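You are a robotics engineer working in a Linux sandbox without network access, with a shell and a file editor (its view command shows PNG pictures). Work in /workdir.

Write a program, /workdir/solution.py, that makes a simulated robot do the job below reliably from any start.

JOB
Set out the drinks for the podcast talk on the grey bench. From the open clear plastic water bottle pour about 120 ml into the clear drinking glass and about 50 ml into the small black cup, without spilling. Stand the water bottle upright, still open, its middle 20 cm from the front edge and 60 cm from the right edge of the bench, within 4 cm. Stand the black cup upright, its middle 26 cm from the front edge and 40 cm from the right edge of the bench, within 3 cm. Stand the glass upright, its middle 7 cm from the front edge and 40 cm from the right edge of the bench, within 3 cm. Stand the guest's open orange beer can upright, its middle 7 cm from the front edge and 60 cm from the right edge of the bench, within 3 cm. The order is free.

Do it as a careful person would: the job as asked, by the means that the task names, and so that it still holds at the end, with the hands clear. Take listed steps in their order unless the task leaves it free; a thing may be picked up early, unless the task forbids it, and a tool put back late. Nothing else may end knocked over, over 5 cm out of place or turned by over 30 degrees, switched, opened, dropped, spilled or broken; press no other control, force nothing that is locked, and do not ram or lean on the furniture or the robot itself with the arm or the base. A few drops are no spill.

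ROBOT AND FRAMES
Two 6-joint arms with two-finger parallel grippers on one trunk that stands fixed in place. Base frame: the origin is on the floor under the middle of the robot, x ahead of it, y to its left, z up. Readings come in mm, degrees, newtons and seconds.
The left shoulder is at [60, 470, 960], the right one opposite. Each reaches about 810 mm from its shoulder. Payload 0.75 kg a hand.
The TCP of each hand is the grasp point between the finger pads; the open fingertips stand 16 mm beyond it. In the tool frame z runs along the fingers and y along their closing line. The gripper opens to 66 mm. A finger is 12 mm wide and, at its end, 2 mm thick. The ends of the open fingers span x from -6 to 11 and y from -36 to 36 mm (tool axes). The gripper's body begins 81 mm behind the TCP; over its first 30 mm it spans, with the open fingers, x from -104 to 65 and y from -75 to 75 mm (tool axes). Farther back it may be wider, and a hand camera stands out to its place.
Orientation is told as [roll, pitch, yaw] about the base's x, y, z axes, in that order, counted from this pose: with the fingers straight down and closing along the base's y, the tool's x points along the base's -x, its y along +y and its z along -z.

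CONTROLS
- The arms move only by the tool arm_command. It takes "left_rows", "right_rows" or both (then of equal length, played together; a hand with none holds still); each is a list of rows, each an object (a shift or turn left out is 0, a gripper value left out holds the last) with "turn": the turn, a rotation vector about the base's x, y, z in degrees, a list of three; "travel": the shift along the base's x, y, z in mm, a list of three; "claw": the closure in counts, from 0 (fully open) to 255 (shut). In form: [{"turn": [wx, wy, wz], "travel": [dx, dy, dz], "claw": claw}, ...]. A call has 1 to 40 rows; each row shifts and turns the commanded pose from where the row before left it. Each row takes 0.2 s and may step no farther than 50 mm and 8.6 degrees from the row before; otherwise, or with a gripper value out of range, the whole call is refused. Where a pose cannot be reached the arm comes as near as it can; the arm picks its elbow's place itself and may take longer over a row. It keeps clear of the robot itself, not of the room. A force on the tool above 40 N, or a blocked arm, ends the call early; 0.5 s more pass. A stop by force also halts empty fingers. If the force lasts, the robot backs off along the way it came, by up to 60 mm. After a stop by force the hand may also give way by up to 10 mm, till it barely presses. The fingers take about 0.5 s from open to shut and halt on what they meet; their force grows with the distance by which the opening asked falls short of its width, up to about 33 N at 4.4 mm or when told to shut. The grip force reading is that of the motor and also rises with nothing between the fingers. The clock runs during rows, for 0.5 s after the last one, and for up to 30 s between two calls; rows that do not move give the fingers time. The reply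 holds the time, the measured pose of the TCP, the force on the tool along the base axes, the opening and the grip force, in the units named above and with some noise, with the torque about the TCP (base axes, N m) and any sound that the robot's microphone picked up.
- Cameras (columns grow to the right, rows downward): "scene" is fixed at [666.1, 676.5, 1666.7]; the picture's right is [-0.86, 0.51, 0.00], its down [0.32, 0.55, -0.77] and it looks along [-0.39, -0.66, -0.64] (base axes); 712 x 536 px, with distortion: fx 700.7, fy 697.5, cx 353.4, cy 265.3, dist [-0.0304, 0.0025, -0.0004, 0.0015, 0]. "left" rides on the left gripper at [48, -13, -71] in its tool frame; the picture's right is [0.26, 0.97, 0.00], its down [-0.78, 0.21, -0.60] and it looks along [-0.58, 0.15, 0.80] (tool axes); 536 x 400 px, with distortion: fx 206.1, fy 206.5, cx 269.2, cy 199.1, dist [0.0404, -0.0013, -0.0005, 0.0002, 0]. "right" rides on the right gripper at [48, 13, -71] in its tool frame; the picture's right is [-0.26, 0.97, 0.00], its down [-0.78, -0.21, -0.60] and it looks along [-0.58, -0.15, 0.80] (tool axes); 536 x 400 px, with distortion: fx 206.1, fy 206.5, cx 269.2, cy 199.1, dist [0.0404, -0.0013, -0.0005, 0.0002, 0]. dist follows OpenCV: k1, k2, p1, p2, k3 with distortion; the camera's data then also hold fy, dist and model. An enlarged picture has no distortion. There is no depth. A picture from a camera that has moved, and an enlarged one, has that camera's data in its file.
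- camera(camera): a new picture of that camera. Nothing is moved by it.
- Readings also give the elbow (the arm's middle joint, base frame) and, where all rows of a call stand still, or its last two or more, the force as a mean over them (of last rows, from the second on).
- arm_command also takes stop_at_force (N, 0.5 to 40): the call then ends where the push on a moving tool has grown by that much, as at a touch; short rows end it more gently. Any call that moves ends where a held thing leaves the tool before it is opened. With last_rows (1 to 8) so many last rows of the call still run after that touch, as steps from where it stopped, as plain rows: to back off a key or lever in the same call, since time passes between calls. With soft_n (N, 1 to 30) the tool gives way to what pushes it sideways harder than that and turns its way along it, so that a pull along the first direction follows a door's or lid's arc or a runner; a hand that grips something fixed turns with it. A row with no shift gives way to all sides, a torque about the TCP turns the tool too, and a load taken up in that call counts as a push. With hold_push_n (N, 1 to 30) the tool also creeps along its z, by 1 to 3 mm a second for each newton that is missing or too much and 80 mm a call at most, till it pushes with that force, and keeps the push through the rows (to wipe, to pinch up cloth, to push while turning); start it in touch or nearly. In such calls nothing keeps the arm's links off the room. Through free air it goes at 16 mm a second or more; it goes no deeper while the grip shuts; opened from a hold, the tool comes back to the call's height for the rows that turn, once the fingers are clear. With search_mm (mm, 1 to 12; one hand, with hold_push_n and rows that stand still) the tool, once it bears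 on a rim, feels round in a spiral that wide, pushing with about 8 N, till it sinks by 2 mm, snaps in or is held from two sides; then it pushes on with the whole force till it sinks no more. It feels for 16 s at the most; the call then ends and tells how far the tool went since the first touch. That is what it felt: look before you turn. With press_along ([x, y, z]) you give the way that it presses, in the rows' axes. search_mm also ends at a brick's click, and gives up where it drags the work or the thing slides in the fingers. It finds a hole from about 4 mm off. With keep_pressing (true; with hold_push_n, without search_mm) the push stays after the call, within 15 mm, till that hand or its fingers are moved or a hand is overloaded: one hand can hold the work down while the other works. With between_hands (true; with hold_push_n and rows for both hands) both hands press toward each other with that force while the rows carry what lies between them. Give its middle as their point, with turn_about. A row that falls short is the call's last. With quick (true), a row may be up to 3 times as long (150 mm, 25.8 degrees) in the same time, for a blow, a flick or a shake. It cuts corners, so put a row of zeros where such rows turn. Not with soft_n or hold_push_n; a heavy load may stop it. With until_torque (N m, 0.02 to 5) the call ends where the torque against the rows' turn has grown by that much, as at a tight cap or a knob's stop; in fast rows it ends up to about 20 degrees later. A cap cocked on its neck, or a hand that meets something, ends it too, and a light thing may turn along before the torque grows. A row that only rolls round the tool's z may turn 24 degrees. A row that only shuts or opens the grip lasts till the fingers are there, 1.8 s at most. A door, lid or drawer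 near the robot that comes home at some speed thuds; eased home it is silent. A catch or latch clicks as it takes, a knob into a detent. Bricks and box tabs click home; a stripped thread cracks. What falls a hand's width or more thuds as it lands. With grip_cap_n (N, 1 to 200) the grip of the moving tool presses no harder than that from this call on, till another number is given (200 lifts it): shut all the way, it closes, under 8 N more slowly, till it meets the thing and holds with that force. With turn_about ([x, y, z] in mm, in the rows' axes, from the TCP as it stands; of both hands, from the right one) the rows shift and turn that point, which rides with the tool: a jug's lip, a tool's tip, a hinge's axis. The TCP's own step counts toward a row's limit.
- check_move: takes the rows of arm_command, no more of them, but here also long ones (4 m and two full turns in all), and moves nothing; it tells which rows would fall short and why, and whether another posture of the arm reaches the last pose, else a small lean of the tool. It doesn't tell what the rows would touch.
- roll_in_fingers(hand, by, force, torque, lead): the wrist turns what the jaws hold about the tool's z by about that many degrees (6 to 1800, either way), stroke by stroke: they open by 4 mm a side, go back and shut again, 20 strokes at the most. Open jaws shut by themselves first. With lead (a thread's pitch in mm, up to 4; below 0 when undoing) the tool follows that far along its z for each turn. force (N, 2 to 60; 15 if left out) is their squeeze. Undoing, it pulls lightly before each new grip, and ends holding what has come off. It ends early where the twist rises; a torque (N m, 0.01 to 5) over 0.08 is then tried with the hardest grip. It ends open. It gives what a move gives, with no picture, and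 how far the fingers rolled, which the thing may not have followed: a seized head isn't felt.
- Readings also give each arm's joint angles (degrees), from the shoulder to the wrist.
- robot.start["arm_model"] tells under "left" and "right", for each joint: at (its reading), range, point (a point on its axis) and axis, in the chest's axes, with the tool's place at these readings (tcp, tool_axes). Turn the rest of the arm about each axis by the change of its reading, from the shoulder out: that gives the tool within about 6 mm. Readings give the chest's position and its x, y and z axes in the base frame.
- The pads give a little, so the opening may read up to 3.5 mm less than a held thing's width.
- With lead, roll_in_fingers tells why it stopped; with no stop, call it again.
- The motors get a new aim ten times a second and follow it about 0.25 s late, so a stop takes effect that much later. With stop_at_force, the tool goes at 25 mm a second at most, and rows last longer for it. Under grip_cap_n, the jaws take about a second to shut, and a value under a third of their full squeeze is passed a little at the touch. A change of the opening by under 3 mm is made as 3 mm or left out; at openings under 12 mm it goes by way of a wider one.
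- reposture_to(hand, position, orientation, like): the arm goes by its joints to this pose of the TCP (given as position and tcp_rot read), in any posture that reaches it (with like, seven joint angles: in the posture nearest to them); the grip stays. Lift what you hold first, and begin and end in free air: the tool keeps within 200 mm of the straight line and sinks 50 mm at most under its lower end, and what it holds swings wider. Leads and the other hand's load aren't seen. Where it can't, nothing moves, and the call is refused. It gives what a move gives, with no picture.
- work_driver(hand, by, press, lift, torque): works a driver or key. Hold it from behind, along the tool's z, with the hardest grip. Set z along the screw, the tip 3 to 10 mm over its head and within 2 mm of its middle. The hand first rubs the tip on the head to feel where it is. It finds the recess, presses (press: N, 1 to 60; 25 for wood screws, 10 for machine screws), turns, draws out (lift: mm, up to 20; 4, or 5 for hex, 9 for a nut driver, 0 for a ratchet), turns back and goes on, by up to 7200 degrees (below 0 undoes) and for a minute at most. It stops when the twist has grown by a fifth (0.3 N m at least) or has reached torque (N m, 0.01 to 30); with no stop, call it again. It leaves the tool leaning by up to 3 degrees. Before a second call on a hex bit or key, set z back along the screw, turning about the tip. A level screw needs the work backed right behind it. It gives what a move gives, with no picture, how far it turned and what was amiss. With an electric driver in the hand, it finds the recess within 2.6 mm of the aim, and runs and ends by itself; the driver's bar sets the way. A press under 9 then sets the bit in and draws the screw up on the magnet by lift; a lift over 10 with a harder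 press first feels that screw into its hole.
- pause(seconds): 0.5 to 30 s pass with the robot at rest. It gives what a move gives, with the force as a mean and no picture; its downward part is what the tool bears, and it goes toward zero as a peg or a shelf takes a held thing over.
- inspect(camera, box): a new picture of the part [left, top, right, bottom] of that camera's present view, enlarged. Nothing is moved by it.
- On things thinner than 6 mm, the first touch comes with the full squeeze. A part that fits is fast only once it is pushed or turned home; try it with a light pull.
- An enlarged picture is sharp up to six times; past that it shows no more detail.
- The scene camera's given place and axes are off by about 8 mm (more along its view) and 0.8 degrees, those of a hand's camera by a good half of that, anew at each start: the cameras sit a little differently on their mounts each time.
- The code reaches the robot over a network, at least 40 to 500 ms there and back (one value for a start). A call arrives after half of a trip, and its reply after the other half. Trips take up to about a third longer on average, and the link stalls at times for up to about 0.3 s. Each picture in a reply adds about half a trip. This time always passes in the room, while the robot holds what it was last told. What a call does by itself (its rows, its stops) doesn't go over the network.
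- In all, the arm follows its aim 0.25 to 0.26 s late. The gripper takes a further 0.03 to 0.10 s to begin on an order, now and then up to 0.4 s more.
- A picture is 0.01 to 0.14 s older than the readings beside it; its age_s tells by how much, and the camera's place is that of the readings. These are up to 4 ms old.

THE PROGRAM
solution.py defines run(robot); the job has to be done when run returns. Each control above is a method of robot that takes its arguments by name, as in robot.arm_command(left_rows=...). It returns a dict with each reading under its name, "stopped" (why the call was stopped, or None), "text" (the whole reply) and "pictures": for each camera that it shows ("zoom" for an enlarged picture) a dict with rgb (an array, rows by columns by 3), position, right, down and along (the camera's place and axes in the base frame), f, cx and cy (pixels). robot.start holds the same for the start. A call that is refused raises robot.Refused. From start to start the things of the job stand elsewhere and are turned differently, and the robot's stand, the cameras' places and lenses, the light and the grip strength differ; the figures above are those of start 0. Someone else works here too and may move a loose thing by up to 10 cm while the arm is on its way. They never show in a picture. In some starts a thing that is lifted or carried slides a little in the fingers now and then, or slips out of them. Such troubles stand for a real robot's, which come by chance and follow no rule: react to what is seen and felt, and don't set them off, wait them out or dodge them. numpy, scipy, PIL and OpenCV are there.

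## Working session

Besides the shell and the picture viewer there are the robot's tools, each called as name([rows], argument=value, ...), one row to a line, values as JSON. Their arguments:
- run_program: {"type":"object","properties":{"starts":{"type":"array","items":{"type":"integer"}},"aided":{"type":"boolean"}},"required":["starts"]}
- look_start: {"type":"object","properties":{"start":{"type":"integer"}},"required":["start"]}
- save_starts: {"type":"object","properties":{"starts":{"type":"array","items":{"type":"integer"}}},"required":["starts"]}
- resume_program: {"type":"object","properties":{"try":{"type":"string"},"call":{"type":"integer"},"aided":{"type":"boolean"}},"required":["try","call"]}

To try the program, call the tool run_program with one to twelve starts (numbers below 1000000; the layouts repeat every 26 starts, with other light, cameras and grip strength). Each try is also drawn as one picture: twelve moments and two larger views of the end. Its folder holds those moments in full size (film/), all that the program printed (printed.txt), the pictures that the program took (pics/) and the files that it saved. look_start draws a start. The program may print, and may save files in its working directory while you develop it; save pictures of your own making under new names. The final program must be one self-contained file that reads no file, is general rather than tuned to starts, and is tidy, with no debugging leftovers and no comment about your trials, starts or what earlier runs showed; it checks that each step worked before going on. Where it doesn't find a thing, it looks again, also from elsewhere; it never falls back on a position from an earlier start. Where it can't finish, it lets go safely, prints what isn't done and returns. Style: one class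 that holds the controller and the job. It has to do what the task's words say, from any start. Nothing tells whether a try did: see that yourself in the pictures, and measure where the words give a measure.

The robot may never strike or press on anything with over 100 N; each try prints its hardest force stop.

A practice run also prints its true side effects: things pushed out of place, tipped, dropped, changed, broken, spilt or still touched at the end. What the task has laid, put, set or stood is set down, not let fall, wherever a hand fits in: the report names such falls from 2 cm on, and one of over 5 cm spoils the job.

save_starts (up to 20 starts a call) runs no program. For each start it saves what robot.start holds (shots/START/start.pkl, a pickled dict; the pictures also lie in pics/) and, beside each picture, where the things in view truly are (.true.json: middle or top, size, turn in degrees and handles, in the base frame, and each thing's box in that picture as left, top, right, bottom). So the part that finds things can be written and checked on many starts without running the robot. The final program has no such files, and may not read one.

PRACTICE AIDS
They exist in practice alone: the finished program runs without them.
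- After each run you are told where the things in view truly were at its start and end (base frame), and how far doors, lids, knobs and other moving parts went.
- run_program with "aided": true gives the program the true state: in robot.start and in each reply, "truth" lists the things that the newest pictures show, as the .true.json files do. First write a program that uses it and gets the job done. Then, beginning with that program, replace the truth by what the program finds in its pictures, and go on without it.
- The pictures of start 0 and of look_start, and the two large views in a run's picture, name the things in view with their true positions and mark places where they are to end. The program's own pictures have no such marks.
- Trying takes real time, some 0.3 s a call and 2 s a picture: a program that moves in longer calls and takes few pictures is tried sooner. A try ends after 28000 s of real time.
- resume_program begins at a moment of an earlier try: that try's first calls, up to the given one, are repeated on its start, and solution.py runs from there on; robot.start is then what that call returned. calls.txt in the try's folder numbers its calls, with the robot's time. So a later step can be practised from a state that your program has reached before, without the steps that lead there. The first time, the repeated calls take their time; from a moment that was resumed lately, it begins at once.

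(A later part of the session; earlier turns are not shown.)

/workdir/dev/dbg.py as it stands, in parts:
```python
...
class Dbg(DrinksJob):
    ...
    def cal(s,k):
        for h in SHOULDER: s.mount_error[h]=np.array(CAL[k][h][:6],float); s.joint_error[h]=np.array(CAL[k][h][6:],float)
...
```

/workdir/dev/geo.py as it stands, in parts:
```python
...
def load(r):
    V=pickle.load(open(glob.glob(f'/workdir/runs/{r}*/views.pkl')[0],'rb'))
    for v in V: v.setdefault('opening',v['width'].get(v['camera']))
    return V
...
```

```bash
cd /workdir; python3 - <<'E'
import pickle,glob,numpy as np
np.set_printoptions(precision=1,suppress=True,linewidth=200)
M={};seen=set()
for f in sorted(glob.glob('runs/0[23]*/cal.pkl')):
    s=f.split('start')[1].split('/')[0]
    c=pickle.load(open(f,'rb'))
    if s in seen or not np.any(c['me']['left']) or s=='10': continue
    seen.add(s); print(s,'L',c['me']['left'][:3],c['je']['left'],'R',c['me']['right'][:3],c['je']['right'],'S',c['me']['scene'][:3])
    for h in('left','right'): M.setdefault(h,[]).append(np.r_[c['me'][h],c['je'][h]])
    M.setdefault('scene',[]).append(c['me']['scene'])
for h in M: print(h,np.mean(M[h],0),np.std(M[h],0))
E
```

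```text
30 L [-0.1  3.1  3.5] [ 0.5 -0.2  0.  -0.1  0.8  3.3] R [ 3.8 -2.1 -4.2] [ 0.7  0.1 -0.3 -1.7 -1.5 -1.3] S [ 1.1 -3.4  8.5]
41 L [ 1.8  3.9 -6.9] [-0.9  0.5 -0.4  1.7 -0.5 -2.4] R [ 7.9  2.3 -0.7] [ 1.   0.1 -0.  -3.1  1.8 -0.1] S [ 9.9  3.2 -1.4]
32 L [-6.6  0.8  4.9] [ 0.4  0.1 -0.1 -0.9  1.2  1.6] R [ 1.3  4.5 -5.1] [-0.9  0.2 -0.4  2.7  1.2 -2.5] S [0.  0.4 4.7]
56 L [-0.3 -0.3  5. ] [ 0.3 -0.2  0.1 -0.2  0.8  3.1] R [-1.7 -0.   1.1] [ 1.  -0.1 -0.  -1.7 -1.7 -1.3] S [-1.8  9.5 18.1]
50 L [-0.3  7.1 -2.7] [ 0.2 -0.2  0.2 -0.1  0.1  2.2] R [ 6.6 -6.6 -1.8] [ 0.  -0.2 -0.1 -0.1  0.5 -0. ] S [ -3.    1.  -10.5]
67 L [ 2.1  2.6 -7.7] [-0.8  0.4 -0.   1.7 -0.6 -2.5] R [-4.   2.2  4.4] [ 0.9  0.2  0.  -3.   1.8 -0.1] S [  9.8 -10.7   6.1]
26 L [ 0.2  2.2 -0.8] [-1.7  0.4  0.1  4.8  0.2  0.3] R [-0.8 -3.5  6.5] [ 1.4  0.1  0.7 -4.  -0.4  0.5] S [-1.9  4.4 -0.6]
28 L [ 2.  -4.2 -8.5] [ 0.1 -0.4  0.2 -0.1 -1.2  1.2] R [-2.6  5.5  1.5] [-0.4 -0.2  0.2  1.4 -1.4  0.4] S [-7.7 -8.7 10.6]
29 L [2.  3.2 0.9] [-0.  -0.1  0.1 -0.4 -0.3 -0.2] R [-3.6 -5.1 -0.7] [ 0.4 -0.  -0.  -1.6  0.7 -1.9] S [-2.   3.2 -8.2]
53 L [-9.1  6.4 12. ] [-1.5  0.4 -0.2  4.1 -0.6  2.1] R [ 0.3 -1.   1.1] [ 0.6 -0.1 -0.  -1.4 -0.  -0.3] S [  2.   -3.8 -10.5]
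57 L [ 1.   0.5 -3. ] [-0.7 -0.5  0.   1.8  2.7 -2.9] R [ 2.3  0.6 -5.6] [ 0.9 -0.  -0.2 -2.7  2.3 -2.1] S [ -9.6 -11.6  -0.9]
58 L [  2.   -1.8 -10.2] [ 0.4 -0.   0.1 -0.9  1.1  1.6] R [-7.5 -3.7  5.5] [-1.1  0.2 -0.3  2.8  1.3 -2.7] S [-14.3   4.   -2. ]
59 L [-2.5  2.8 -1.6] [-0.1 -0.3 -0.2 -0.7 -0.2  3.1] R [ 0.3 -0.8 -2.2] [ 0.4  0.2 -0.3 -2.6  2.2  2.2] S [ 0.2  7.3 -1.5]
left [-0.6  2.  -1.2 -0.1 -0.  -0.  -0.3 -0.  -0.   0.8  0.3  0.8] [3.4 3.  6.2 0.4 0.2 0.2 0.7 0.3 0.2 1.8 1.  2.1]
right [ 0.2 -0.6 -0.  -0.1 -0.1 -0.   0.4  0.  -0.1 -1.2  0.5 -0.7] [4.1 3.5 3.7 0.3 0.2 0.2 0.7 0.1 0.3 2.1 1.4 1.4]
scene [-1.3 -0.4  1.   0.1  0.1 -0. ] [6.5 6.5 8.1 0.6 0.4 0.5]
```

```bash
cd /workdir && wc -l src/*.py && cat src/00_head.py src/10_motion.py
```

```text
  199 src/00_head.py
  108 src/10_motion.py
   80 src/20_cam.py
  113 src/30_calib.py
  180 src/40_find.py
  197 src/50_plan.py
  118 src/60_carry.py
  168 src/70_pour.py
   42 src/80_job.py
    4 src/99_run.py
 1209 total
"""Sets out the drinks on the bench: pours water into a glass and a cup and stands
glass, cup, bottle and can on their places.

Lengths are in mm, angles in degrees, volumes in ml, all in the robot's base frame.
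"""
import heapq
import itertools

import cv2
import numpy as np
from scipy.spatial.transform import Rotation

# The arms: link lengths, joint ranges, and the signs that turn readings into model angles.
SHOULDER = {"left": np.array([60.0, 470.0, 960.0]), "right": np.array([60.0, -470.0, 960.0])}
UPPER_ARM, FOREARM, HAND, ELBOW_KINK = 305.9, 300.0, 199.7, 11.25
JOINT_RANGE = np.array([[-175, 175], [-104, 70], [2, 178], [-175, 175], [-105, 126], [-175, 175.0]])
JOINT_SIGN = {"right": np.ones(6), "left": np.array([-1, 1, 1, -1, 1, -1.0])}
FINGERS_DOWN = np.diag([-1.0, 1.0, -1.0])
WRIST_TO_TOOL = np.array([[0, 0, 1.0], [0, 1, 0], [-1, 0, 0]])
CAMERA_PLACE = {"left": np.array([48, -13, -71.0]), "right": np.array([48, 13, -71.0])}
CAMERA_AXES = {hand: np.array([[-0.2588 * s, 0.9659, 0.0], [-0.7799, -0.209 * s, -0.59],
                               [-0.57, -0.1527 * s, 0.8074]]).T for hand, s in (("left", -1), ("right", 1))}
FINGERTIPS = np.array([[8.0, -33.0, 15.0], [8.0, 33.0, 15.0]])
# The hand in its tool frame. A finger's y counts outward from its pad; balls are (x, y, z, radius).
FINGER_CORNERS = np.array([[-4, 0, 16], [9, 0, 16], [-13, 0, -62], [-13, 30, -62], [14, 25, -20], [16, 42, -60.0]])
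FINGER_BALLS = np.array([[3, 1, 10, 6], [2, 5, -10, 10], [0, 11, -30, 17], [-12, 14, -55, 16], [12, 14, -55, 16.0]])
HAND_BALLS = np.array([[x, y, -96, 20] for x in (-10, 10) for y in (-58, -29, 0, 29, 58)]
                      + [[50, -10, -78, 17], [50, 10, -78, 17], [-55, 0, -120, 22], [-85, 0, -115, 30],
                         [0, 0, -135, 36], [0, 0, -170, 36], [0, 0, -200, 38.0]])
UP = np.array([0.0, 0.0, 1.0])
BENCH = 915.0
# Boxes that the arms keep out of, from the bench's front right corner: the bench itself,
# the wall beside it, and the strips along its back where the appliances and tools stand.
KEEP_OUT = np.array([[[0, -999, -999], [999, 2500, 6]], [[-999, -999, -999], [999, -10, 999]],
                     [[405, 0, 0], [999, 2500, 330]], [[270, 820, 0], [999, 2500, 85]],
                     [[305, 1060, 0], [999, 2500, 250]]], float)

# The job: each thing's distance from the front and from the right edge, and the leeway; the drinks.
GOALS = {"glass": (70, 400, 30), "cup": (260, 400, 30), "bottle": (200, 600, 40), "can": (70, 600, 30)}
DRINKS = {"glass": 120.0, "cup": 50.0}

# The things. rims: circles that show, as (radius, height, degrees to either side of the near point);
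# wall: two (radius, height) of the outline; paint: (colour, radius, lowest, highest, degrees).
THINGS = {
    "glass": {"radius": 38.7, "height": 92, "sure": 0.3, "rims": [(37.4, 92, 180), (37.4, 92, 174), (32.5, 12.5, 180)],
              "wall": [(35.2, 5), (38.6, 88)], "paint": []},
    "cup": {"radius": 31.5, "height": 50, "sure": 0.55, "rims": [(30.4, 50, 180), (29, 0.5, 75)],
            "wall": [(29.2, 4), (31.3, 46)], "paint": [("dark", 30, 10, 42, 55)]},
    "can": {"radius": 32.7, "height": 115, "sure": 0.35, "rims": [(26.3, 115, 180), (32.7, 98.5, 70)],
            "wall": [(32.7, 15), (32.7, 95)], "paint": [("orange", 32.7, 50, 92, 55)]},
    "bottle": {"radius": 32.2, "height": 213, "sure": 0.25, "rims": [(15.6, 199.3, 120), (32.2, 61.5, 70), (32.2, 111.5, 70)],
               "wall": [(32.2, 65), (32.2, 108)],
               "paint": [("yellow", 15, 199.3, 199.3, 100), ("green", 32.2, 63.5, 63.5, 55)]}}

# How the things are held. Glass and cup are pinched by the rim, since the jaws don't span them.
# offsets: the TCP from the foot (ahead, left, up); swing: the liked azimuth off the arm's plane;
# stations: the far look, the near look and the point over the thing, as (back along the fingers, up);
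# bend: with a straighter elbow, friction reads as an overload when the arm draws the load in.
RIM_GRIP = {"hands": ("right", "left"), "branch": 1, "dips": (60, 50, 72, 40), "swing": 0, "opening": 30, "widths": (1.5, 12),
            "stations": [(190, 20), (75, 15), (0, 32)], "bend": 50}
GRIPS = {
    "glass": {**RIM_GRIP, "offsets": [(0, -37.4, 84), (0, 37.4, 84)], "load": 2.0},
    "cup": {**RIM_GRIP, "offsets": [(0, -30.4, 42), (0, 30.4, 42)], "load": 0.3},
    "can": {"hands": ("left", "right"), "branch": 1, "dips": (45, 35, 55), "swing": 0, "opening": 66, "widths": (58, 65.5),
            "stations": [(190, 20), (100, 10), (0, 50)], "offsets": [(0, 0, 85)], "load": 3.0, "bend": 55},
    "bottle": {"hands": ("right", "left"), "branch": -1, "dips": (10, 3), "swing": -15, "opening": 66, "widths": (50, 64.5),
               "stations": [(190, 90), (100, 55), (0, 72)], "offsets": [(3, 0, 90)], "load": 3.5, "bend": 72}}
LIFT = 32.0

# Insides, as heights and the radii there.
BORES = {"glass": ([12.5, 92], [32.3, 36]), "cup": ([3, 50], [27, 29.4]),
         "bottle": ([2, 10, 135, 150, 170, 190, 212.5], [26, 30.7, 30.7, 26.2, 18.2, 11.8, 10.8])}
# How water shows against a vessel's far wall: the weights of log red, green and blue, the least
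# step in that tint, and the angles from above at which it is best seen; the largest sip it takes.
WATER = {"glass": {"tint": (-1, 0, 1), "step": 0.014, "elevations": (20, 16, 24), "sip": 28},
         "cup": {"tint": (0.4, 0.3, 0.3), "step": 0.2, "elevations": (42, 39, 36), "sip": 20}}

# Postures from which the hand cameras look the bench over; they turn every wrist joint both ways.
SURVEY = {
    "right": [(22, -38, 112, -22, 95, 80), (12, -26, 100, -14, 90, 112), (5, -45, 128, 36, 62, -49),
              (18, -20, 91, 8, 72, -106), (21, 15, 42, 17, 105, -66), (16, -26, 108, 40, 41, 56),
              (30, -22, 105, -42, 50, 110), (53, 1, 67, -5, 89, 58), (45, 5, 62, -25, 75, -45)],
    "left": [(-15, -21, 95, -31, 91, -15), (-32, -38, 118, -18, 55, 22), (-36, -13, 85, -1, 69, 94),
             (-42, 15, 45, -10, 100, 40), (-25, -19, 103, -45, 38, -49), (-50, -30, 115, 45, 42, -110),
             (-57, 10, 55, -1, 85, -38), (-50, 5, 62, 25, 75, 45)]}
REST = np.array([0.0, -22.0, 85.0, 0.0, 85.0, 0.0])


def turn(vector):
    """Rotation matrix of a rotation vector in degrees."""
    return cv2.Rodrigues(np.radians(np.asarray(vector, float)))[0]


def turn_vector(matrix):
    return Rotation.from_matrix(matrix).as_rotvec(degrees=True)


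def unit(vector):
    return vector / (np.linalg.norm(vector, axis=-1, keepdims=True) + 1e-12)


def heading(azimuth):
    return np.array([np.cos(np.radians(azimuth)), np.sin(np.radians(azimuth)), 0.0])


def bearing(vector):
    return np.degrees(np.arctan2(vector[1], vector[0]))


def pointing(azimuth, dip):
    """Tool axes with the fingers along an azimuth, dipped below the level, closing level."""
    return turn([0, 0, azimuth]) @ turn([0, dip - 90, 0]) @ FINGERS_DOWN


def links(hand, q):
    """Elbow, wrist, TCP and tool axes of an arm at the joint angles q."""
    waist = turn([0, 0, q[0]])
    elbow = SHOULDER[hand] + waist @ turn([0, q[1] + ELBOW_KINK, 0])[:, 2] * UPPER_ARM
    forearm = waist @ turn([0, q[1] + q[2] - 90, 0])
    wrist = elbow + forearm[:, 0] * FOREARM
    axes = forearm @ turn([q[3], 0, 0]) @ turn([0, q[4], 0]) @ turn([q[5], 0, 0]) @ WRIST_TO_TOOL
    return elbow, wrist, wrist + axes[:, 2] * HAND, axes


def forward(hand, q):
    return links(hand, q)[2:]


def inverse(hand, place, axes, branch):
    """Joint angles for a tool pose, with the wrist bent the way of branch's sign; None if too far."""
    wrist = place - axes[:, 2] * HAND - SHOULDER[hand]
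    cosine = (wrist @ wrist - UPPER_ARM ** 2 - FOREARM ** 2) / (2 * UPPER_ARM * FOREARM)
    if abs(cosine) > 1:
        return None
    bend = np.arccos(cosine)
    rise = (np.arctan2(wrist[2], np.hypot(*wrist[:2]))
            + np.arctan2(FOREARM * np.sin(bend), UPPER_ARM + FOREARM * cosine))
    q = [bearing(wrist), 90 - np.degrees(rise) - ELBOW_KINK, np.degrees(bend) + ELBOW_KINK]
    rest = (turn([0, 0, q[0]]) @ turn([0, q[1] + q[2] - 90, 0])).T @ axes @ WRIST_TO_TOOL.T
    sign = 1 if branch >= 0 else -1
    return np.r_[q, np.degrees([np.arctan2(sign * rest[1, 0], -sign * rest[2, 0]),
                                sign * np.arccos(np.clip(rest[0, 0], -1, 1)),
                                np.arctan2(sign * rest[0, 1], sign * rest[0, 2])])]


def joint_room(q):
    """Degrees left before a joint reaches its limit or the wrist is straight."""
    if q is None:
        return -np.inf
    return min((q - JOINT_RANGE[:, 0]).min(), (JOINT_RANGE[:, 1] - q).min(), abs(q[4]) - 5)


def content(name, level):
    """What an upright vessel holds up to a level."""
    heights = np.linspace(BORES[name][0][0], level, 50)
    return np.pi * np.mean(np.interp(heights, *BORES[name]) ** 2) * (level - heights[0]) / 1000


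def retained(tilt):
    """What the bottle can hold at a tilt."""
    heights = np.arange(BORES["bottle"][0][0], BORES["bottle"][0][-1] + 0.1, 0.5)
    radii = np.interp(heights, *BORES["bottle"])
    cosine, sine = np.cos(np.radians(tilt)), np.sin(np.radians(tilt))
    weir = (heights * cosine - radii * sine)[heights > 135].max()
    dry = np.clip((heights * cosine - weir) / (radii * sine + 1e-9), -1, 1)
    return np.sum(radii ** 2 * (np.arccos(dry) - dry * np.sqrt(1 - dry ** 2))) * 0.5 / 1000


def project(view, points):
    """Pixels of base-frame points in a view; points behind the camera land far outside."""
    local = (np.asarray(points, float) - view["place"]) @ view["axes"]
    plane = np.where(local[..., 2:] > 5, local[..., :2] / np.maximum(local[..., 2:], 5), 9.0)
    return view["centre"] + plane * view["focal"]


def sight(view, pixels):
    """Base-frame unit rays through pixels of a view."""
    plane = (np.asarray(pixels, float) - view["centre"]) / view["focal"]
    return unit(np.concatenate([plane, np.ones_like(plane[..., :1])], -1)) @ view["axes"].T


class DrinksJob:
    """The controller of both arms and the cameras, and the job itself."""

    def __init__(self, robot):
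        self.robot = robot
        self.state = robot.start
        self.joint_error = {hand: np.zeros(6) for hand in SHOULDER}
        self.mount_error = {camera: np.zeros(6) for camera in ("left", "right", "scene")}
        self.command = {hand: None for hand in SHOULDER}
        self.friction = {hand: np.zeros((2, 6)) for hand in SHOULDER}
        self.load = {hand: 0.0 for hand in SHOULDER}
        self.touching = False
        self.corner = None
        self.at = {}
        self.hold = None
        self.poured = {name: 0.0 for name in DRINKS}
        self.brink = retained(55)

    # ------------------------------------------------------------------ motion

    def read_joints(self, hand):
        """Joint angles as the motors count them, taken from the steadier pose reading."""
        angles = np.delete(self.state[hand + "_joint angles"], 2) * JOINT_SIGN[hand]
        axes = Rotation.from_euler("xyz", self.state[hand + "_tcp_rot"], degrees=True).as_matrix()
        q = inverse(hand, np.array(self.state[hand + "_position"]), axes @ FINGERS_DOWN, angles[4])
        return q if q is not None and np.abs(q - angles).max() < 1 else angles

    def joints(self, hand):
        return self.read_joints(hand) + self.joint_error[hand]

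    def pose(self, hand):
        return forward(hand, self.joints(hand))

    def opening(self, hand):
        return self.state[hand + "_gripper_width"]

    def reposture(self, hand, q):
        """Moves through free air to a posture, which may lie on the wrist's other branch."""
        q = q - self.joint_error[hand]
        place, axes = forward(hand, q)
        self.state = self.robot.reposture_to(
            hand=hand, position=place.tolist(), like=np.insert(q * JOINT_SIGN[hand], 2, 0).tolist(),
            orientation=Rotation.from_matrix(axes @ FINGERS_DOWN).as_euler("xyz", degrees=True).tolist())
        self.command[hand] = q
        if self.state["stopped"]:
            self.command[hand] = self.read_joints(hand)
            raise RuntimeError(f"the {hand} arm was {self.state['stopped']}")

    def lead(self, hand, q):
        """How far each joint's command has to lie from it to move it down (row 0) or up (row 1)."""
        height = forward(hand, q)[0][2]
        lever = np.array([forward(hand, q + step)[0][2] - height for step in np.eye(6) * 0.0573])
        bare = np.array([[-0.2, -0.75 - 2.8 * abs(lever[1]), -0.5 - 1.1 * abs(lever[2]), -0.2, -0.3, -0.2],
                         [0.2, 0.0, 0.1, 0.4, 0.2, 0.3]])
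        weight = self.load[hand] * lever * [0, 0.3, 0.3, 1.5, 1.5, 1.5]
        return bare + weight + 0.4 * np.abs(weight) * [[-1], [1]] + self.friction[hand]

    def send(self, hand, commands, width=None):
        """Plays joint commands, one row each or more where a row would be too long."""
        rows = []
        place, axes = forward(hand, self.command[hand])
        for q in commands:
            next_place, next_axes = forward(hand, q)
            travel, twist = next_place - place, turn_vector(next_axes @ axes.T)
            count = int(max(np.linalg.norm(travel) / 49, np.linalg.norm(twist) / 8.5)) + 1
            row = {"travel": (travel / count).tolist(), "turn": (twist / count).tolist()}
            rows += [row if width is None else {**row, "claw": round(255 * (1 - width / 66))}] * count
            place, axes = next_place, next_axes
        self.command[hand] = commands[-1]
        for first in range(0, len(rows), 40):
            self.state = self.robot.arm_command(**{hand + "_rows": rows[first:first + 40]})
            if self.state["stopped"] or "out of reach" in self.state["text"]:
                self.reposture(hand, self.joints(hand) + self.lead(hand, self.joints(hand)).mean(0))
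                return False
        return True

    def follow(self, hand, postures, width=None):
        """Runs through postures, leading each joint by its sag and friction. False if stopped."""
        start = self.joints(hand)
        anchor, way, commands = start, np.zeros(6, int), []
        for q in postures:
            moving = np.abs(q - anchor) > [0.03, 0.12, 0.12, 0.15, 0.12, 0.1]
            way = np.where(moving, np.sign(q - anchor), way).astype(int)
            anchor = np.where(moving, q, anchor)
            down, up = self.lead(hand, q)
            lead = np.where(way > 0, up, np.where(way < 0, down, (up + down) / 2))
            commands.append(q - self.joint_error[hand] + lead)
        if not self.send(hand, commands, width):
            return False
        miss = np.clip(postures[-1] - self.joints(hand), -1, 1)
        for joint in np.flatnonzero(way * (not self.touching)):
            self.friction[hand][int(way[joint] > 0), joint] += 0.6 * miss[joint]
        self.friction[hand] = np.clip(self.friction[hand], -1, 1)
        return True

    def line(self, hand, start, place, axes, step=30, pivot=np.zeros(3)):
        """Postures along which the tool point pivot runs straight from start to a pose; None if it can't."""
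        first_place, first_axes = forward(hand, start)
        twist = turn_vector(axes @ first_axes.T)
        count = int(max(np.linalg.norm(place - first_place) / step, np.linalg.norm(twist) / (2 + step / 8))) + 1
        begin, end = first_place + first_axes @ pivot, place + axes @ pivot
        postures = []
        for share in np.arange(1, count + 1) / count:
            between = turn(twist * share) @ first_axes
            q = inverse(hand, begin + (end - begin) * share - between @ pivot, between, start[4])
            if joint_room(q) < 2 or np.abs(q - (postures or [start])[-1]).max() > 60:
                return None
            postures.append(q)
        return postures

    def move(self, hand, place, axes, step=30, within=None, pivot=np.zeros(3), width=None):
        """Straight move, step mm a row, corrected until it ends within so many mm. False if stopped."""
        for _ in range(1 if within is None else 6):
            postures = self.line(hand, self.joints(hand), place, axes, step, pivot)
            if postures is None:
                raise RuntimeError(f"the {hand} arm can't reach {np.round(place)}")
            if not self.follow(hand, postures, width):
                return False
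            if within is None or np.linalg.norm((self.pose(hand)[0] - place) * [1, 1, 0.4]) < within:
                break
        return True

    def grip(self, hand, width):
        """Sets the opening; 0 shuts with the whole force."""
        self.send(hand, [self.command[hand]] * 3, width)
```

```bash
cd /workdir && cat src/50_plan.py src/60_carry.py
```

```text
    # ---------------------------------------------------------------- planning

    @staticmethod
    def balls(hand, q, opening=66):
        """Balls that cover an arm's fingers, hand and forearm."""
        elbow, wrist, tcp, axes = links(hand, q)
        finger = FINGER_BALLS + [0, opening / 2, 0, 0]
        local = np.vstack([finger, finger * [1, -1, 1, 1], HAND_BALLS])
        return np.vstack([np.c_[tcp + local[:, :3] @ axes.T, local[:, 3]],
                          np.linspace(np.r_[wrist, 42], np.r_[elbow, 42], 6)[1:]])

    def clearance(self, balls, ignore=(), boxes=KEEP_OUT):
        """The smallest gap between the balls and the things, the bench and what stands behind."""
        centres, radii = balls[:, :3] - self.corner, balls[:, 3]
        outside = np.maximum(boxes[:, :1] - centres, centres - boxes[:, 1:])
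        gaps = [*(np.linalg.norm(np.maximum(outside, 0), axis=2) + np.minimum(outside.max(2), 0))]
        for name, place in self.at.items():
            if name not in ignore:
                aside = np.hypot(*(balls[:, :2] - place[:2]).T) - THINGS[name]["radius"]
                above = centres[:, 2] - THINGS[name]["height"]
                gaps.append(np.hypot(np.maximum(aside, 0), np.maximum(above, 0)) + np.minimum(np.maximum(aside, above), 0))
        return (np.array(gaps) - radii).min()

    @staticmethod
    def apart(balls, others):
        return (np.linalg.norm(balls[:, None, :3] - others[:, :3], axis=2) - balls[:, None, 3] - others[:, 3]).min()

    def travel(self, hand, q):
        """Takes an empty hand to a posture, by way of drawn-in ones where the direct way is tight."""
        start = self.joints(hand)
        other = "left" if hand == "right" else "right"
        others = self.balls(other, self.joints(other))
        leave, arrive = np.r_[start[0], REST[1:3], start[3:]], np.r_[q[0], REST[1:3], q[3:]]

        def room(way):
            swept = np.vstack([self.balls(hand, a + (b - a) * share) for a, b in zip([start] + way, way)
                               for share in np.linspace(0.08, 1, 12)])
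            return min(self.clearance(swept), self.apart(swept, others), 45) - 4 * len(way)

        for posture in max(([q], [leave, q], [arrive, q], [leave, arrive, q]), key=room):
            self.reposture(hand, posture)

    @staticmethod
    def holding(hold, foot, azimuth, tip=np.zeros(3)):
        """Tool pose for a held thing with its foot at a place, tipped by a rotation vector."""
        frame = turn(tip) @ turn([0, 0, azimuth])
        return foot + frame @ hold["offset"], frame @ hold["axes"]

    def carrying(self, hold, foot, azimuth, tip=np.zeros(3), ignore=()):
        """The posture for a held thing's pose, and the clearance of the arm and the thing there."""
        name, hand = hold["name"], hold["hand"]
        q = inverse(hand, *self.holding(hold, foot, azimuth, tip), hold["branch"])
        if joint_room(q) < 4:
            return None, -np.inf
        spine = np.linspace(0, THINGS[name]["height"] - 20, 7)[:, None] * turn(tip)[:, 2]
        body = np.c_[foot + spine, np.full(7, THINGS[name]["radius"])]
        return q, min(self.clearance(self.balls(hand, q, hold["widths"][1]), [name]),
                      self.clearance(body, [name, *ignore], KEEP_OUT[1:]))

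    def swung(self, hold, start, azimuth, foot):
        """The azimuth with which waist and wrist alone bring a far thing from start to a nearer foot.

        None where the elbow is bent enough to draw the thing in, or where foot is no nearer.
        """
        hand = hold["hand"]
        q = self.carrying(hold, start + UP * LIFT, azimuth)[0]
        if q is None or q[2] >= hold["bend"]:
            return None
        wrist = links(hand, q)[1]
        arm, reach, before, after = (np.hypot(*side[:2]) for side in (
            wrist - SHOULDER[hand], start - wrist, start - SHOULDER[hand], foot - SHOULDER[hand]))
        if after > before:
            return None
        swing = np.degrees(np.arccos(np.clip((after ** 2 + reach ** 2 - arm ** 2) / (2 * after * reach), -1, 1)))
        side = np.sign(bearing(start - wrist) - bearing(start - SHOULDER[hand]))
        return azimuth + bearing(foot - SHOULDER[hand]) + side * swing - bearing(start - wrist)

    def stations(self, hold, foot, azimuth):
        """Tool places on the way in to a thing, the last one being the grasp, and the tool's axes."""
        place, axes = self.holding(hold, foot, azimuth)
        return [place - axes[:, 2] * back + UP * up for back, up in hold["stations"]] + [place], axes

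    def merit(self, hold, foot, azimuth):
        """The clearance of the open hand's way in to a thing, and its joints' room."""
        hand = hold["hand"]
        places, axes = self.stations(hold, foot, azimuth)
        way = [a + (b - a) * share for a, b in zip(places, places[1:]) for share in (0, 0.33, 0.67)] + places[-1:]
        postures = [inverse(hand, place, axes, hold["branch"]) for place in way]
        room = min(min(joint_room(q), np.inf if q is None else q[2] - 24) for q in postures)
        if room < 3 or np.abs(np.diff(postures, axis=0)).max() > 45:
            return -np.inf, room
        swept = np.vstack([self.balls(hand, q, hold["opening"]) for q in postures])
        return min(self.clearance(swept, [hold["name"]]), self.carrying(hold, foot, azimuth)[1]), room

    def azimuths(self, hold, foot, least):
        """(score, azimuth) of the ways to stand the hand at a thing with at least that clearance, best first."""
        found = []
        for swing in range(-50, 51, 10):
            azimuth = bearing(foot - SHOULDER[hold["hand"]]) + hold["swing"] + swing
            clearance, room = self.merit(hold, foot, azimuth)
            if clearance >= least:
                stretch = max(hold["bend"] - self.carrying(hold, foot, azimuth)[0][2], 0)
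                found.append((min(clearance, 25) + 0.6 * min(room, 12) - 0.08 * abs(swing) - 0.5 * stretch, azimuth))
        return sorted(found, reverse=True)

    def route(self, hold, start, start_azimuth, end, end_azimuth):
        """Postures that carry a thing low over the bench and round the others; None if there's no way."""
        shoulder, cell = SHOULDER[hold["hand"]], 16.0
        swings = start_azimuth - bearing(start - shoulder), end_azimuth - bearing(end - shoulder)
        far = self.swung(hold, start, start_azimuth, end) is not None

        def posture(foot):
            weights = np.linalg.norm([foot - end, foot - start], axis=1) + 1e-6
            azimuth = self.swung(hold, start, start_azimuth, foot) if far else None
            if azimuth is None:
                azimuth = bearing(foot - shoulder) + (swings[0] if far else np.average(swings, weights=weights))
            return self.carrying(hold, foot + UP * LIFT, azimuth)

        least = min(10, posture(start)[1] - 1, posture(end)[1] - 1)
        if least < 0:
            return None
        lowest = np.minimum(self.corner + [45, 60, 0], start)
        queue, seen = [(0.0, 0.0, [(0, 0)])], {(0, 0): 0.0}
        while queue:
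            _, cost, path = heapq.heappop(queue)
            if np.linalg.norm(start[:2] + cell * np.array(path[-1]) - end[:2]) < 1.5 * cell:
                feet = np.vstack([start + cell * np.c_[path, np.zeros(len(path))], end])
                feet[1:-1] = (feet[:-2] + 2 * feet[1:-1] + feet[2:]) / 4
                postures = [posture(foot)[0] for foot in feet]
                sound = all(q is not None for q in postures) and np.abs(np.diff(postures, axis=0)).max() < 35
                return postures if sound else None
            for step in itertools.product((-1, 0, 1), repeat=2):
                near = (path[-1][0] + step[0], path[-1][1] + step[1])
                foot = start + cell * np.array([*near, 0])
                if near in seen or (foot < lowest).any():
                    continue
                q, seen[near] = posture(foot)
                if seen[near] >= least:
                    price = cost + cell * np.hypot(*step) * (1 + max(40 - seen[near], 0) / 8 + max(14 - joint_room(q), 0) / 3)
                    heapq.heappush(queue, (price + np.linalg.norm(foot - end), price, path + [near]))
        return None

    def plan(self, name, goal, **limits):
        """A hold, and azimuths at both ends, with which a thing can be taken to goal; None if none."""
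        grip = {**GRIPS[name], **limits}
        for hand in grip["hands"]:
            options = []
            for (rank, dip), offset in itertools.product(enumerate(grip["dips"]), grip["offsets"]):
                hold = {**grip, "name": name, "hand": hand, "offset": np.array(offset, float), "axes": pointing(0, dip)}
                starts = self.azimuths(hold, self.at[name], 4)[:3]
                ends = self.azimuths(hold, goal, 12)[:2] if starts else []
                for score, first in starts:
                    last = self.swung(hold, self.at[name], first, goal)
                    if last is None:
                        options += [(score + end[0] - 3 * rank, hold, first, end[1]) for end in ends]
                    elif self.merit(hold, goal, last)[0] >= 12:
                        options.append((score - 3 * rank - 30, hold, first, last))
            for _, hold, first, last in sorted(options, key=lambda option: -option[0])[:6]:
                if self.route(hold, self.at[name], first, goal, last) is not None:
                    return hold, first, last
        return None

    def pouring_plan(self, name, goal):
        """Like plan, but with a hold that is good for pouring, and an elbow free to draw the thing in."""
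        plan = self.plan(name, goal, hands=["right"], dips=GRIPS[name]["dips"][:1])
        return plan if plan and self.swung(plan[0], self.at[name], plan[1], goal) is None else None

    def goal(self, name):
        return self.corner + [*GOALS[name][:2], 0]

    def would_plan(self, planner, name, other, spot):
        """Whether a planner would get a thing to its goal with the other on a spot, or gone if that is None."""
        actual = self.at
        self.at = {key: place for key, place in {**actual, other: spot}.items() if place is not None}
        plan = planner(name, self.goal(name))
        self.at = actual
        return plan is not None

    def next_move(self, names, planner):
        """The thing to move next, and where to, so that a planner gets one of names to its goal; None if none."""
        for name in names:
            if planner(name, self.goal(name)):
                return name, self.goal(name)
        spots = [self.corner + [x, y, 0] for x in range(60, 331, 45) for y in range(400, 781, 45)]
        pairs = sorted(itertools.product(THINGS, names),
                       key=lambda pair: (pair[0] not in names, pair[0] == pair[1], GRIPS[pair[0]]["load"]))
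        for other, name in pairs:
            if other != name and not self.would_plan(planner, name, other, None):
                continue
            taken = [place for key, place in self.at.items() if key != other] + [self.goal(name)] * (other != name)
            nearest = sorted(spots, key=lambda spot: np.linalg.norm(spot - self.at[other]))
            free = [spot for spot in [self.goal(other)] + nearest if min(np.linalg.norm(spot - place) for place in taken) > 105]
            for spot in free[:25]:
                if self.plan(other, spot) and self.would_plan(planner, name, other, spot):
                    return other, spot
        return None

    # ---------------------------------------------------------------- carrying

    def holds(self):
        """Whether the jaws still stand as they do on the held thing."""
        narrowest, widest = self.hold["widths"]
        return narrowest < self.opening(self.hold["hand"]) < widest

    def foot(self):
        """Where the held thing's foot is over the bench, and the hand's azimuth."""
        place, axes = self.pose(self.hold["hand"])
        frame = axes @ self.hold["axes"].T
        return np.r_[(place - frame @ self.hold["offset"])[:2], BENCH], bearing(frame[:, 0])

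    def fit_hold(self):
        """Sees how the bottle has slid and swayed in the right hand, and corrects the hold by that.

        The hand's own camera tells the slide. The left one faces the neck and tells its sway.
        """
        hold, best = self.hold, np.zeros(6)
        tcp, tool = self.pose("right")
        frame = tool @ hold["axes"].T
        neck = tcp + frame @ (UP * 200 - hold["offset"])

        def poses(changes):
            frames = frame @ Rotation.from_rotvec((best + changes)[:, 3:], degrees=True).as_matrix()
            return tcp - (frames @ (hold["offset"] + (best + changes)[:, :3])[..., None])[..., 0], frames

        for view, spread in ((self.photograph("right"), [6, 0.8, 10, 0, 3, 0]),
                             (self.enlarge("left", neck, 60), [0, 0, 0, 2, 3, 0])):
            change = self.fit(view, "bottle", poses, spread)
            best += 0 if change is None else change
        best[3] = 0
        (foot,), (frame,) = poses(np.zeros((1, 6)))
        self.hold = {**hold, "offset": (tcp - foot) @ frame, "axes": frame.T @ tool}

    def pick(self, hold, azimuth):
        """Looks, grips a thing and lifts it a little. False, with the hand clear again, if that failed."""
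        name, hand, expected = hold["name"], hold["hand"], dict(self.at)
        places, axes = self.stations(hold, self.at[name], azimuth)
        self.look_out("left" if hand == "right" else "right")
        self.travel(hand, inverse(hand, places[0], axes, hold["branch"]))
        unseen = self.refresh()
        if name in unseen or any(np.linalg.norm(self.at[key] - expected[key]) > 15 for key in expected):
            return False

        place = self.watch(hand, name, 20)[1] if self.move(hand, places[1], axes, step=25, within=4) else None
        if place is None:
            self.move(hand, places[0], axes)
            return False

        self.at[name] = place = np.r_[place[:2], BENCH]
        places, axes = self.stations(hold, place, azimuth)
        arrived = (self.move(hand, places[2], axes, step=15, within=1.0, width=hold["opening"])
                   and self.watch(hand, name, 11)[1] is not None and self.move(hand, places[3], axes, step=5))
        if not arrived:
            self.withdraw(hold, places[3])
            return False

        self.hold = {**hold, "offset": np.r_[hold["offset"][:2], self.pose(hand)[0][2] - BENCH]}
        del self.at[name]
        self.grip(hand, 0)
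        if self.holds():
            self.load[hand] = hold["load"]
            if self.move(hand, *self.holding(self.hold, place + UP * LIFT, azimuth), step=5, within=4) and self.holds():
                return True
        self.put_down()
        return False

    def transport(self, end, azimuth):
        """Carries the held thing low to over a place. False if there's no way or it didn't get there."""
        hand = self.hold["hand"]
        postures = self.route(self.hold, *self.foot(), end, azimuth)
        return (postures is not None and self.follow(hand, postures) and self.holds()
                and self.move(hand, *self.holding(self.hold, end + UP * LIFT, azimuth), step=8, within=3) and self.holds())

    def put_down(self):
        """Sets down what is held where it is, opens, and draws the hand back."""
        hold, hand = self.hold, self.hold["hand"]
        foot, azimuth = self.foot()
        if self.holds():
            self.move(hand, *self.holding(hold, foot + UP * 12, azimuth), step=4)
            self.touching = True
            self.move(hand, *self.holding(hold, foot - UP * 3, azimuth), step=3)
            self.touching = False
        self.load[hand] = 0.0
        self.grip(hand, hold["opening"])
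        self.hold, self.at[hold["name"]] = None, foot
        self.withdraw(hold, self.pose(hand)[0])

    def withdraw(self, hold, grasp):
        """Draws the open hand back from where it grasped, the way it came in."""
        hand, axes = hold["hand"], self.pose(hold["hand"])[1]
        far, near, over = (grasp - axes[:, 2] * back + UP * up for back, up in hold["stations"])
        self.move(hand, over, axes, step=6)
        self.move(hand, near, axes, step=15)
        self.move(hand, far, axes, step=25, width=66)

    def carry(self, name, goal):
        """One attempt at taking a thing to a place; the things are looked for afterwards."""
        hold, first, last = self.plan(name, goal)
        if self.pick(hold, first):
            self.transport(goal, last)
            self.put_down()
        self.look_round()

    def misplaced(self, names):
        return [name for name in names if np.linalg.norm(self.at[name] - self.goal(name)) > 0.55 * GOALS[name][2]]

    def arrange(self, names):
        """Stands things on their goals, moving aside what is in the way."""
        for _ in range(10):
            move = self.next_move(self.misplaced(names), self.plan) if self.misplaced(names) else None
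            if move is None:
                break
            self.carry(*move)
        if self.misplaced(names):
            raise RuntimeError(f"the {' and the '.join(self.misplaced(names))} can't be placed")
```

```bash
cd /workdir && cat src/70_pour.py src/80_job.py src/99_run.py
```

```text
    # ----------------------------------------------------------------- pouring

    def tipped(self, name, stance, tilt):
        """The bottle's foot, azimuth and tip for a tilt on the way from beside a vessel to over it."""
        azimuth, toward = stance[0], heading(sum(stance))
        tip = np.cross(UP, toward) * tilt
        cosine, sine = max(np.cos(np.radians(tilt)), 0), np.sin(np.radians(tilt))
        height = max(74, THINGS[name]["height"] + 16 + 45 * cosine, LIFT + 212.5 * cosine + 16 * sine)
        lip = self.at[name] + UP * height - toward * np.interp(tilt, [0, 40], [114, -2])
        return lip - turn(tip) @ (UP * 212.5 + toward * 10.8), azimuth, tip

    def stances(self, hold, name):
        """The (azimuth, turn from it to the vessel) from which the bottle can pour into a vessel, best first."""
        found = []
        for swing, side in itertools.product(range(-30, 36, 5), (80, 75, 70)):
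            stance = bearing(self.at[name] - SHOULDER["right"]) + swing, side
            postures, clearances = zip(*(self.carrying(hold, *self.tipped(name, stance, tilt), ignore=[name])
                                         for tilt in range(0, 106, 7)))
            if min(clearances) >= 12 and np.abs(np.diff(postures, axis=0)).max() < 25:
                room = min(joint_room(q) for q in postures)
                found.append((min(*clearances, 20) + 0.5 * min(room, 20) - 0.1 * abs(swing), stance))
        return [stance for _, stance in sorted(found, reverse=True)]

    def vantage(self, name, stance):
        """A posture from which the left camera sees the water in a vessel, clear of the pouring arm."""
        busy = np.vstack([self.balls("right", self.carrying(self.hold, *self.tipped(name, stance, tilt))[0])
                          for tilt in range(0, 106, 21)])
        target, options = self.at[name] + UP * 0.8 * THINGS[name]["height"], []
        for (rank, elevation), distance, aside, roll, branch in itertools.product(
                enumerate(WATER[name]["elevations"]), range(260, 521, 40), (0, -15, 15), (0, -60, 60, -120, 120), (1, -1)):
            ray = heading(bearing(SHOULDER["left"] - target) + aside) + UP * np.tan(np.radians(elevation))
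            eye = target + unit(ray) * distance
            q = inverse("left", *self.looking("left", eye, target, roll, 27), branch)
            if joint_room(q) > 10 and q[2] > 35:
                balls = self.balls("left", q)
                room = min(self.clearance(balls), self.apart(balls, busy) - 30)
                if room > 25 and self.clearance(np.linspace(np.r_[target, 40], np.r_[eye, 10], 12), [name], KEEP_OUT[1:]) > 0:
                    options.append((min(room, 50) - 10 * rank - distance / 10 - np.abs(q[3:] - REST[3:]).sum() / 20, q))
        if not options:
            raise RuntimeError(f"there is no place from which to watch the {name}")
        return max(options, key=lambda option: option[0])[1]

    def water_edge(self, view, name, place):
        """Heights in a vessel, and how strongly the far edge of a water surface shows at each."""
        bore = BORES[name]
        heights = np.arange(bore[0][0], bore[0][1], 0.25)
        outward = np.array([heading(bearing(place - view["place"]) + angle) for angle in range(-50, 51)])
        wall = place + np.interp(heights, *bore)[:, None, None] * outward + heights[:, None, None] * UP
        tint = np.log(view["image"].astype(np.float32) + 4) @ np.float32(WATER[name]["tint"])
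        unrolled = cv2.blur(self.sample(tint, project(view, wall)), (9, 1))
        steps = cv2.filter2D(unrolled, -1, np.r_[np.ones(6), 0, -np.ones(6)][:, None] / 6, borderType=cv2.BORDER_REPLICATE)
        if name == "cup":
            at_rim = wall - place + (view["place"] - wall) * (
                (place[2] + bore[0][1] - wall[..., 2:]) / (view["place"][2] - wall[..., 2:]))
            steps[(np.hypot(at_rim[..., 0], at_rim[..., 1]) > bore[1][1] - 3.5) & (at_rim @ outward[50] < 0)] = np.nan
        steps[(np.isfinite(steps).sum(1) < 30) | (heights > bore[0][1] - 3)] = 0
        return heights, np.nanpercentile(steps, 35, axis=1)

    def tilt(self, stance):
        """How far the held bottle is tipped towards the vessel."""
        axis = self.pose("right")[1] @ self.hold["axes"][2]
        return np.degrees(np.arctan2(axis @ heading(sum(stance)), axis[2]))

    def tip_to(self, name, stance, tilt):
        """Tips the bottle, easing off towards the end. False if it was stopped or lost."""
        way = tilt - self.tilt(stance)
        short = np.r_[0, np.cumsum(np.minimum(0.3 + 0.12 * np.arange(60), 3))]
        tilts = tilt - np.sign(way) * short[short <= abs(way)][::-1]
        postures = [self.carrying(self.hold, *self.tipped(name, stance, angle))[0] for angle in tilts]
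        if any(q is None for q in postures):
            raise RuntimeError("the wrist can't tip the bottle far enough")
        return self.follow("right", postures) and self.holds()

    def gauge(self, name, background, sip):
        """What a vessel holds after a sip, read once its water has come to rest; None if the vessel is gone."""
        had, readings = self.poured[name], []
        for _ in range(5):
            self.state = self.robot.pause(seconds=1.5)
            view, place = self.watch("left", name, 25)
            if place is None:
                return None
            heights, steps = self.water_edge(view, name, place)
            contents = np.array([content(name, height) for height in heights])
            steps = (steps - background) * (contents > had - 15) * (contents < had + 90)
            if steps.max() > WATER[name]["step"]:
                readings.append(contents[steps.argmax()])
            elif had < 10 and not readings:
                return had
            if len(readings) > 1 and abs(readings[-1] - readings[-2]) < 3:
                return np.mean(readings[-2:])
        return np.median(readings) if readings else had + sip

    def dose(self, name, stance):
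        """Pours sip by sip, tipping the bottle back after each, until a vessel has its drink.

        brink is what the bottle retains at the tilt where it begins to drip. Since the water
        is slow to run out, a sip needs more tilt than its volume alone would ask for.
        """
        tilts = np.arange(55.0, 103.0)
        retention = np.array([retained(tilt) for tilt in tilts])
        for tilt in (0, np.interp(-90 - self.brink, -retention, tilts)):
            if not self.tip_to(name, stance, tilt):
                return
            view, place = self.watch("left", name, 25)
            if place is None:
                return
            across = unit(np.cross(UP, place - view["place"]))
            self.at[name] = self.at[name] + across * (across @ (place - self.at[name]))
        background = self.water_edge(view, name, place)[1].clip(0, None) * (self.poured[name] == 0)
        self.brink += 30
        while name in self.unserved():
            self.fit_hold()
            if self.brink < retention[-1] + 5:
                raise RuntimeError("the bottle is empty")
            sip = np.clip(0.7 * (DRINKS[name] - self.poured[name]), 5, WATER[name]["sip"])
            if not self.tip_to(name, stance, np.interp(1.7 * sip - self.brink, -retention, tilts)):
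                return
            self.state = self.robot.pause(seconds=1.5)
            tilt = self.tilt(stance)
            if not self.tip_to(name, stance, tilt - 3.5):
                return
            poured = self.gauge(name, background, sip)
            if poured is None:
                return
            self.brink = retained(tilt) + 0.7 * max(poured - self.poured[name], 0)
            self.poured[name] = poured

    def pour(self, name):
        """Takes the held bottle to a vessel, pours, and rights it again. False if that was cut short."""
        for stance in self.stances(self.hold, name)[:5]:
            beside = self.tipped(name, stance, 0)[0] - UP * LIFT
            if self.route(self.hold, *self.foot(), beside, stance[0]) is not None:
                break
        else:
            raise RuntimeError(f"there is no room to pour into the {name}")
        if not self.transport(beside, stance[0]):
            return False
        self.travel("left", self.vantage(name, stance))
        try:
            self.dose(name, stance)
        finally:
            if self.holds():
                self.tip_to(name, stance, 0)
        self.look_out("left")
        return name not in self.unserved() and self.holds()

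    def unserved(self):
        return [name for name in DRINKS if self.poured[name] < DRINKS[name] - 4]

    def serve(self):
        """One attempt at fetching the bottle, pouring what is still wanted and standing it on its place."""
        goal = self.goal("bottle")
        for _ in range(5):
            plan = self.pouring_plan("bottle", goal)
            move = None if plan else self.next_move(["bottle"], self.pouring_plan) or self.next_move(["bottle"], self.plan)
            if move is None:
                break
            self.carry(*move)
        if plan is None:
            raise RuntimeError("there is no clear way to fetch the bottle")
        hold, first, last = plan
        if self.pick(hold, first):
            all(self.pour(name) for name in self.unserved())
            if self.holds():
                self.transport(goal, last)
            self.put_down()
        self.look_round()

    # ----------------------------------------------------------------- the job

    def work(self):
        """Places the empty vessels, pours into them where they stand, and then places bottle and can."""
        if len(self.at) < len(THINGS):
            self.survey()
        self.look_round()
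        for _ in range(5):
            if self.unserved():
                self.arrange(["cup", "glass"])
                self.serve()
        self.arrange(["bottle"])
        self.arrange(list(THINGS))

    def let_go(self):
        """Sets down whatever is held, and lifts both hands clear."""
        try:
            if self.hold is not None:
                self.put_down()
            for hand in SHOULDER if self.corner is not None else ():
                self.look_out(hand)
        except (RuntimeError, self.robot.Refused) as trouble:
            print(f"While letting go: {trouble}.")

    def undone(self):
        """What is still to do, in words."""
        return ([f"the {name} has {self.poured[name]:.0f} of its {DRINKS[name]:.0f} ml" for name in self.unserved()]
                + [f"the {name} isn't on its place" for name in THINGS if name not in self.at or self.misplaced([name])])

    def run(self):
        for _ in range(4):
            try:
                self.work()
                break
            except (RuntimeError, self.robot.Refused) as trouble:
                print(f"Interrupted: {trouble}.")
                self.let_go()
        if self.undone():
            print(f"Not done: {'; '.join(self.undone())}.")
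        else:
            print(f"Done: {self.poured['glass']:.0f} ml in the glass, {self.poured['cup']:.0f} ml in the cup.")


def run(robot):
    DrinksJob(robot).run()
```

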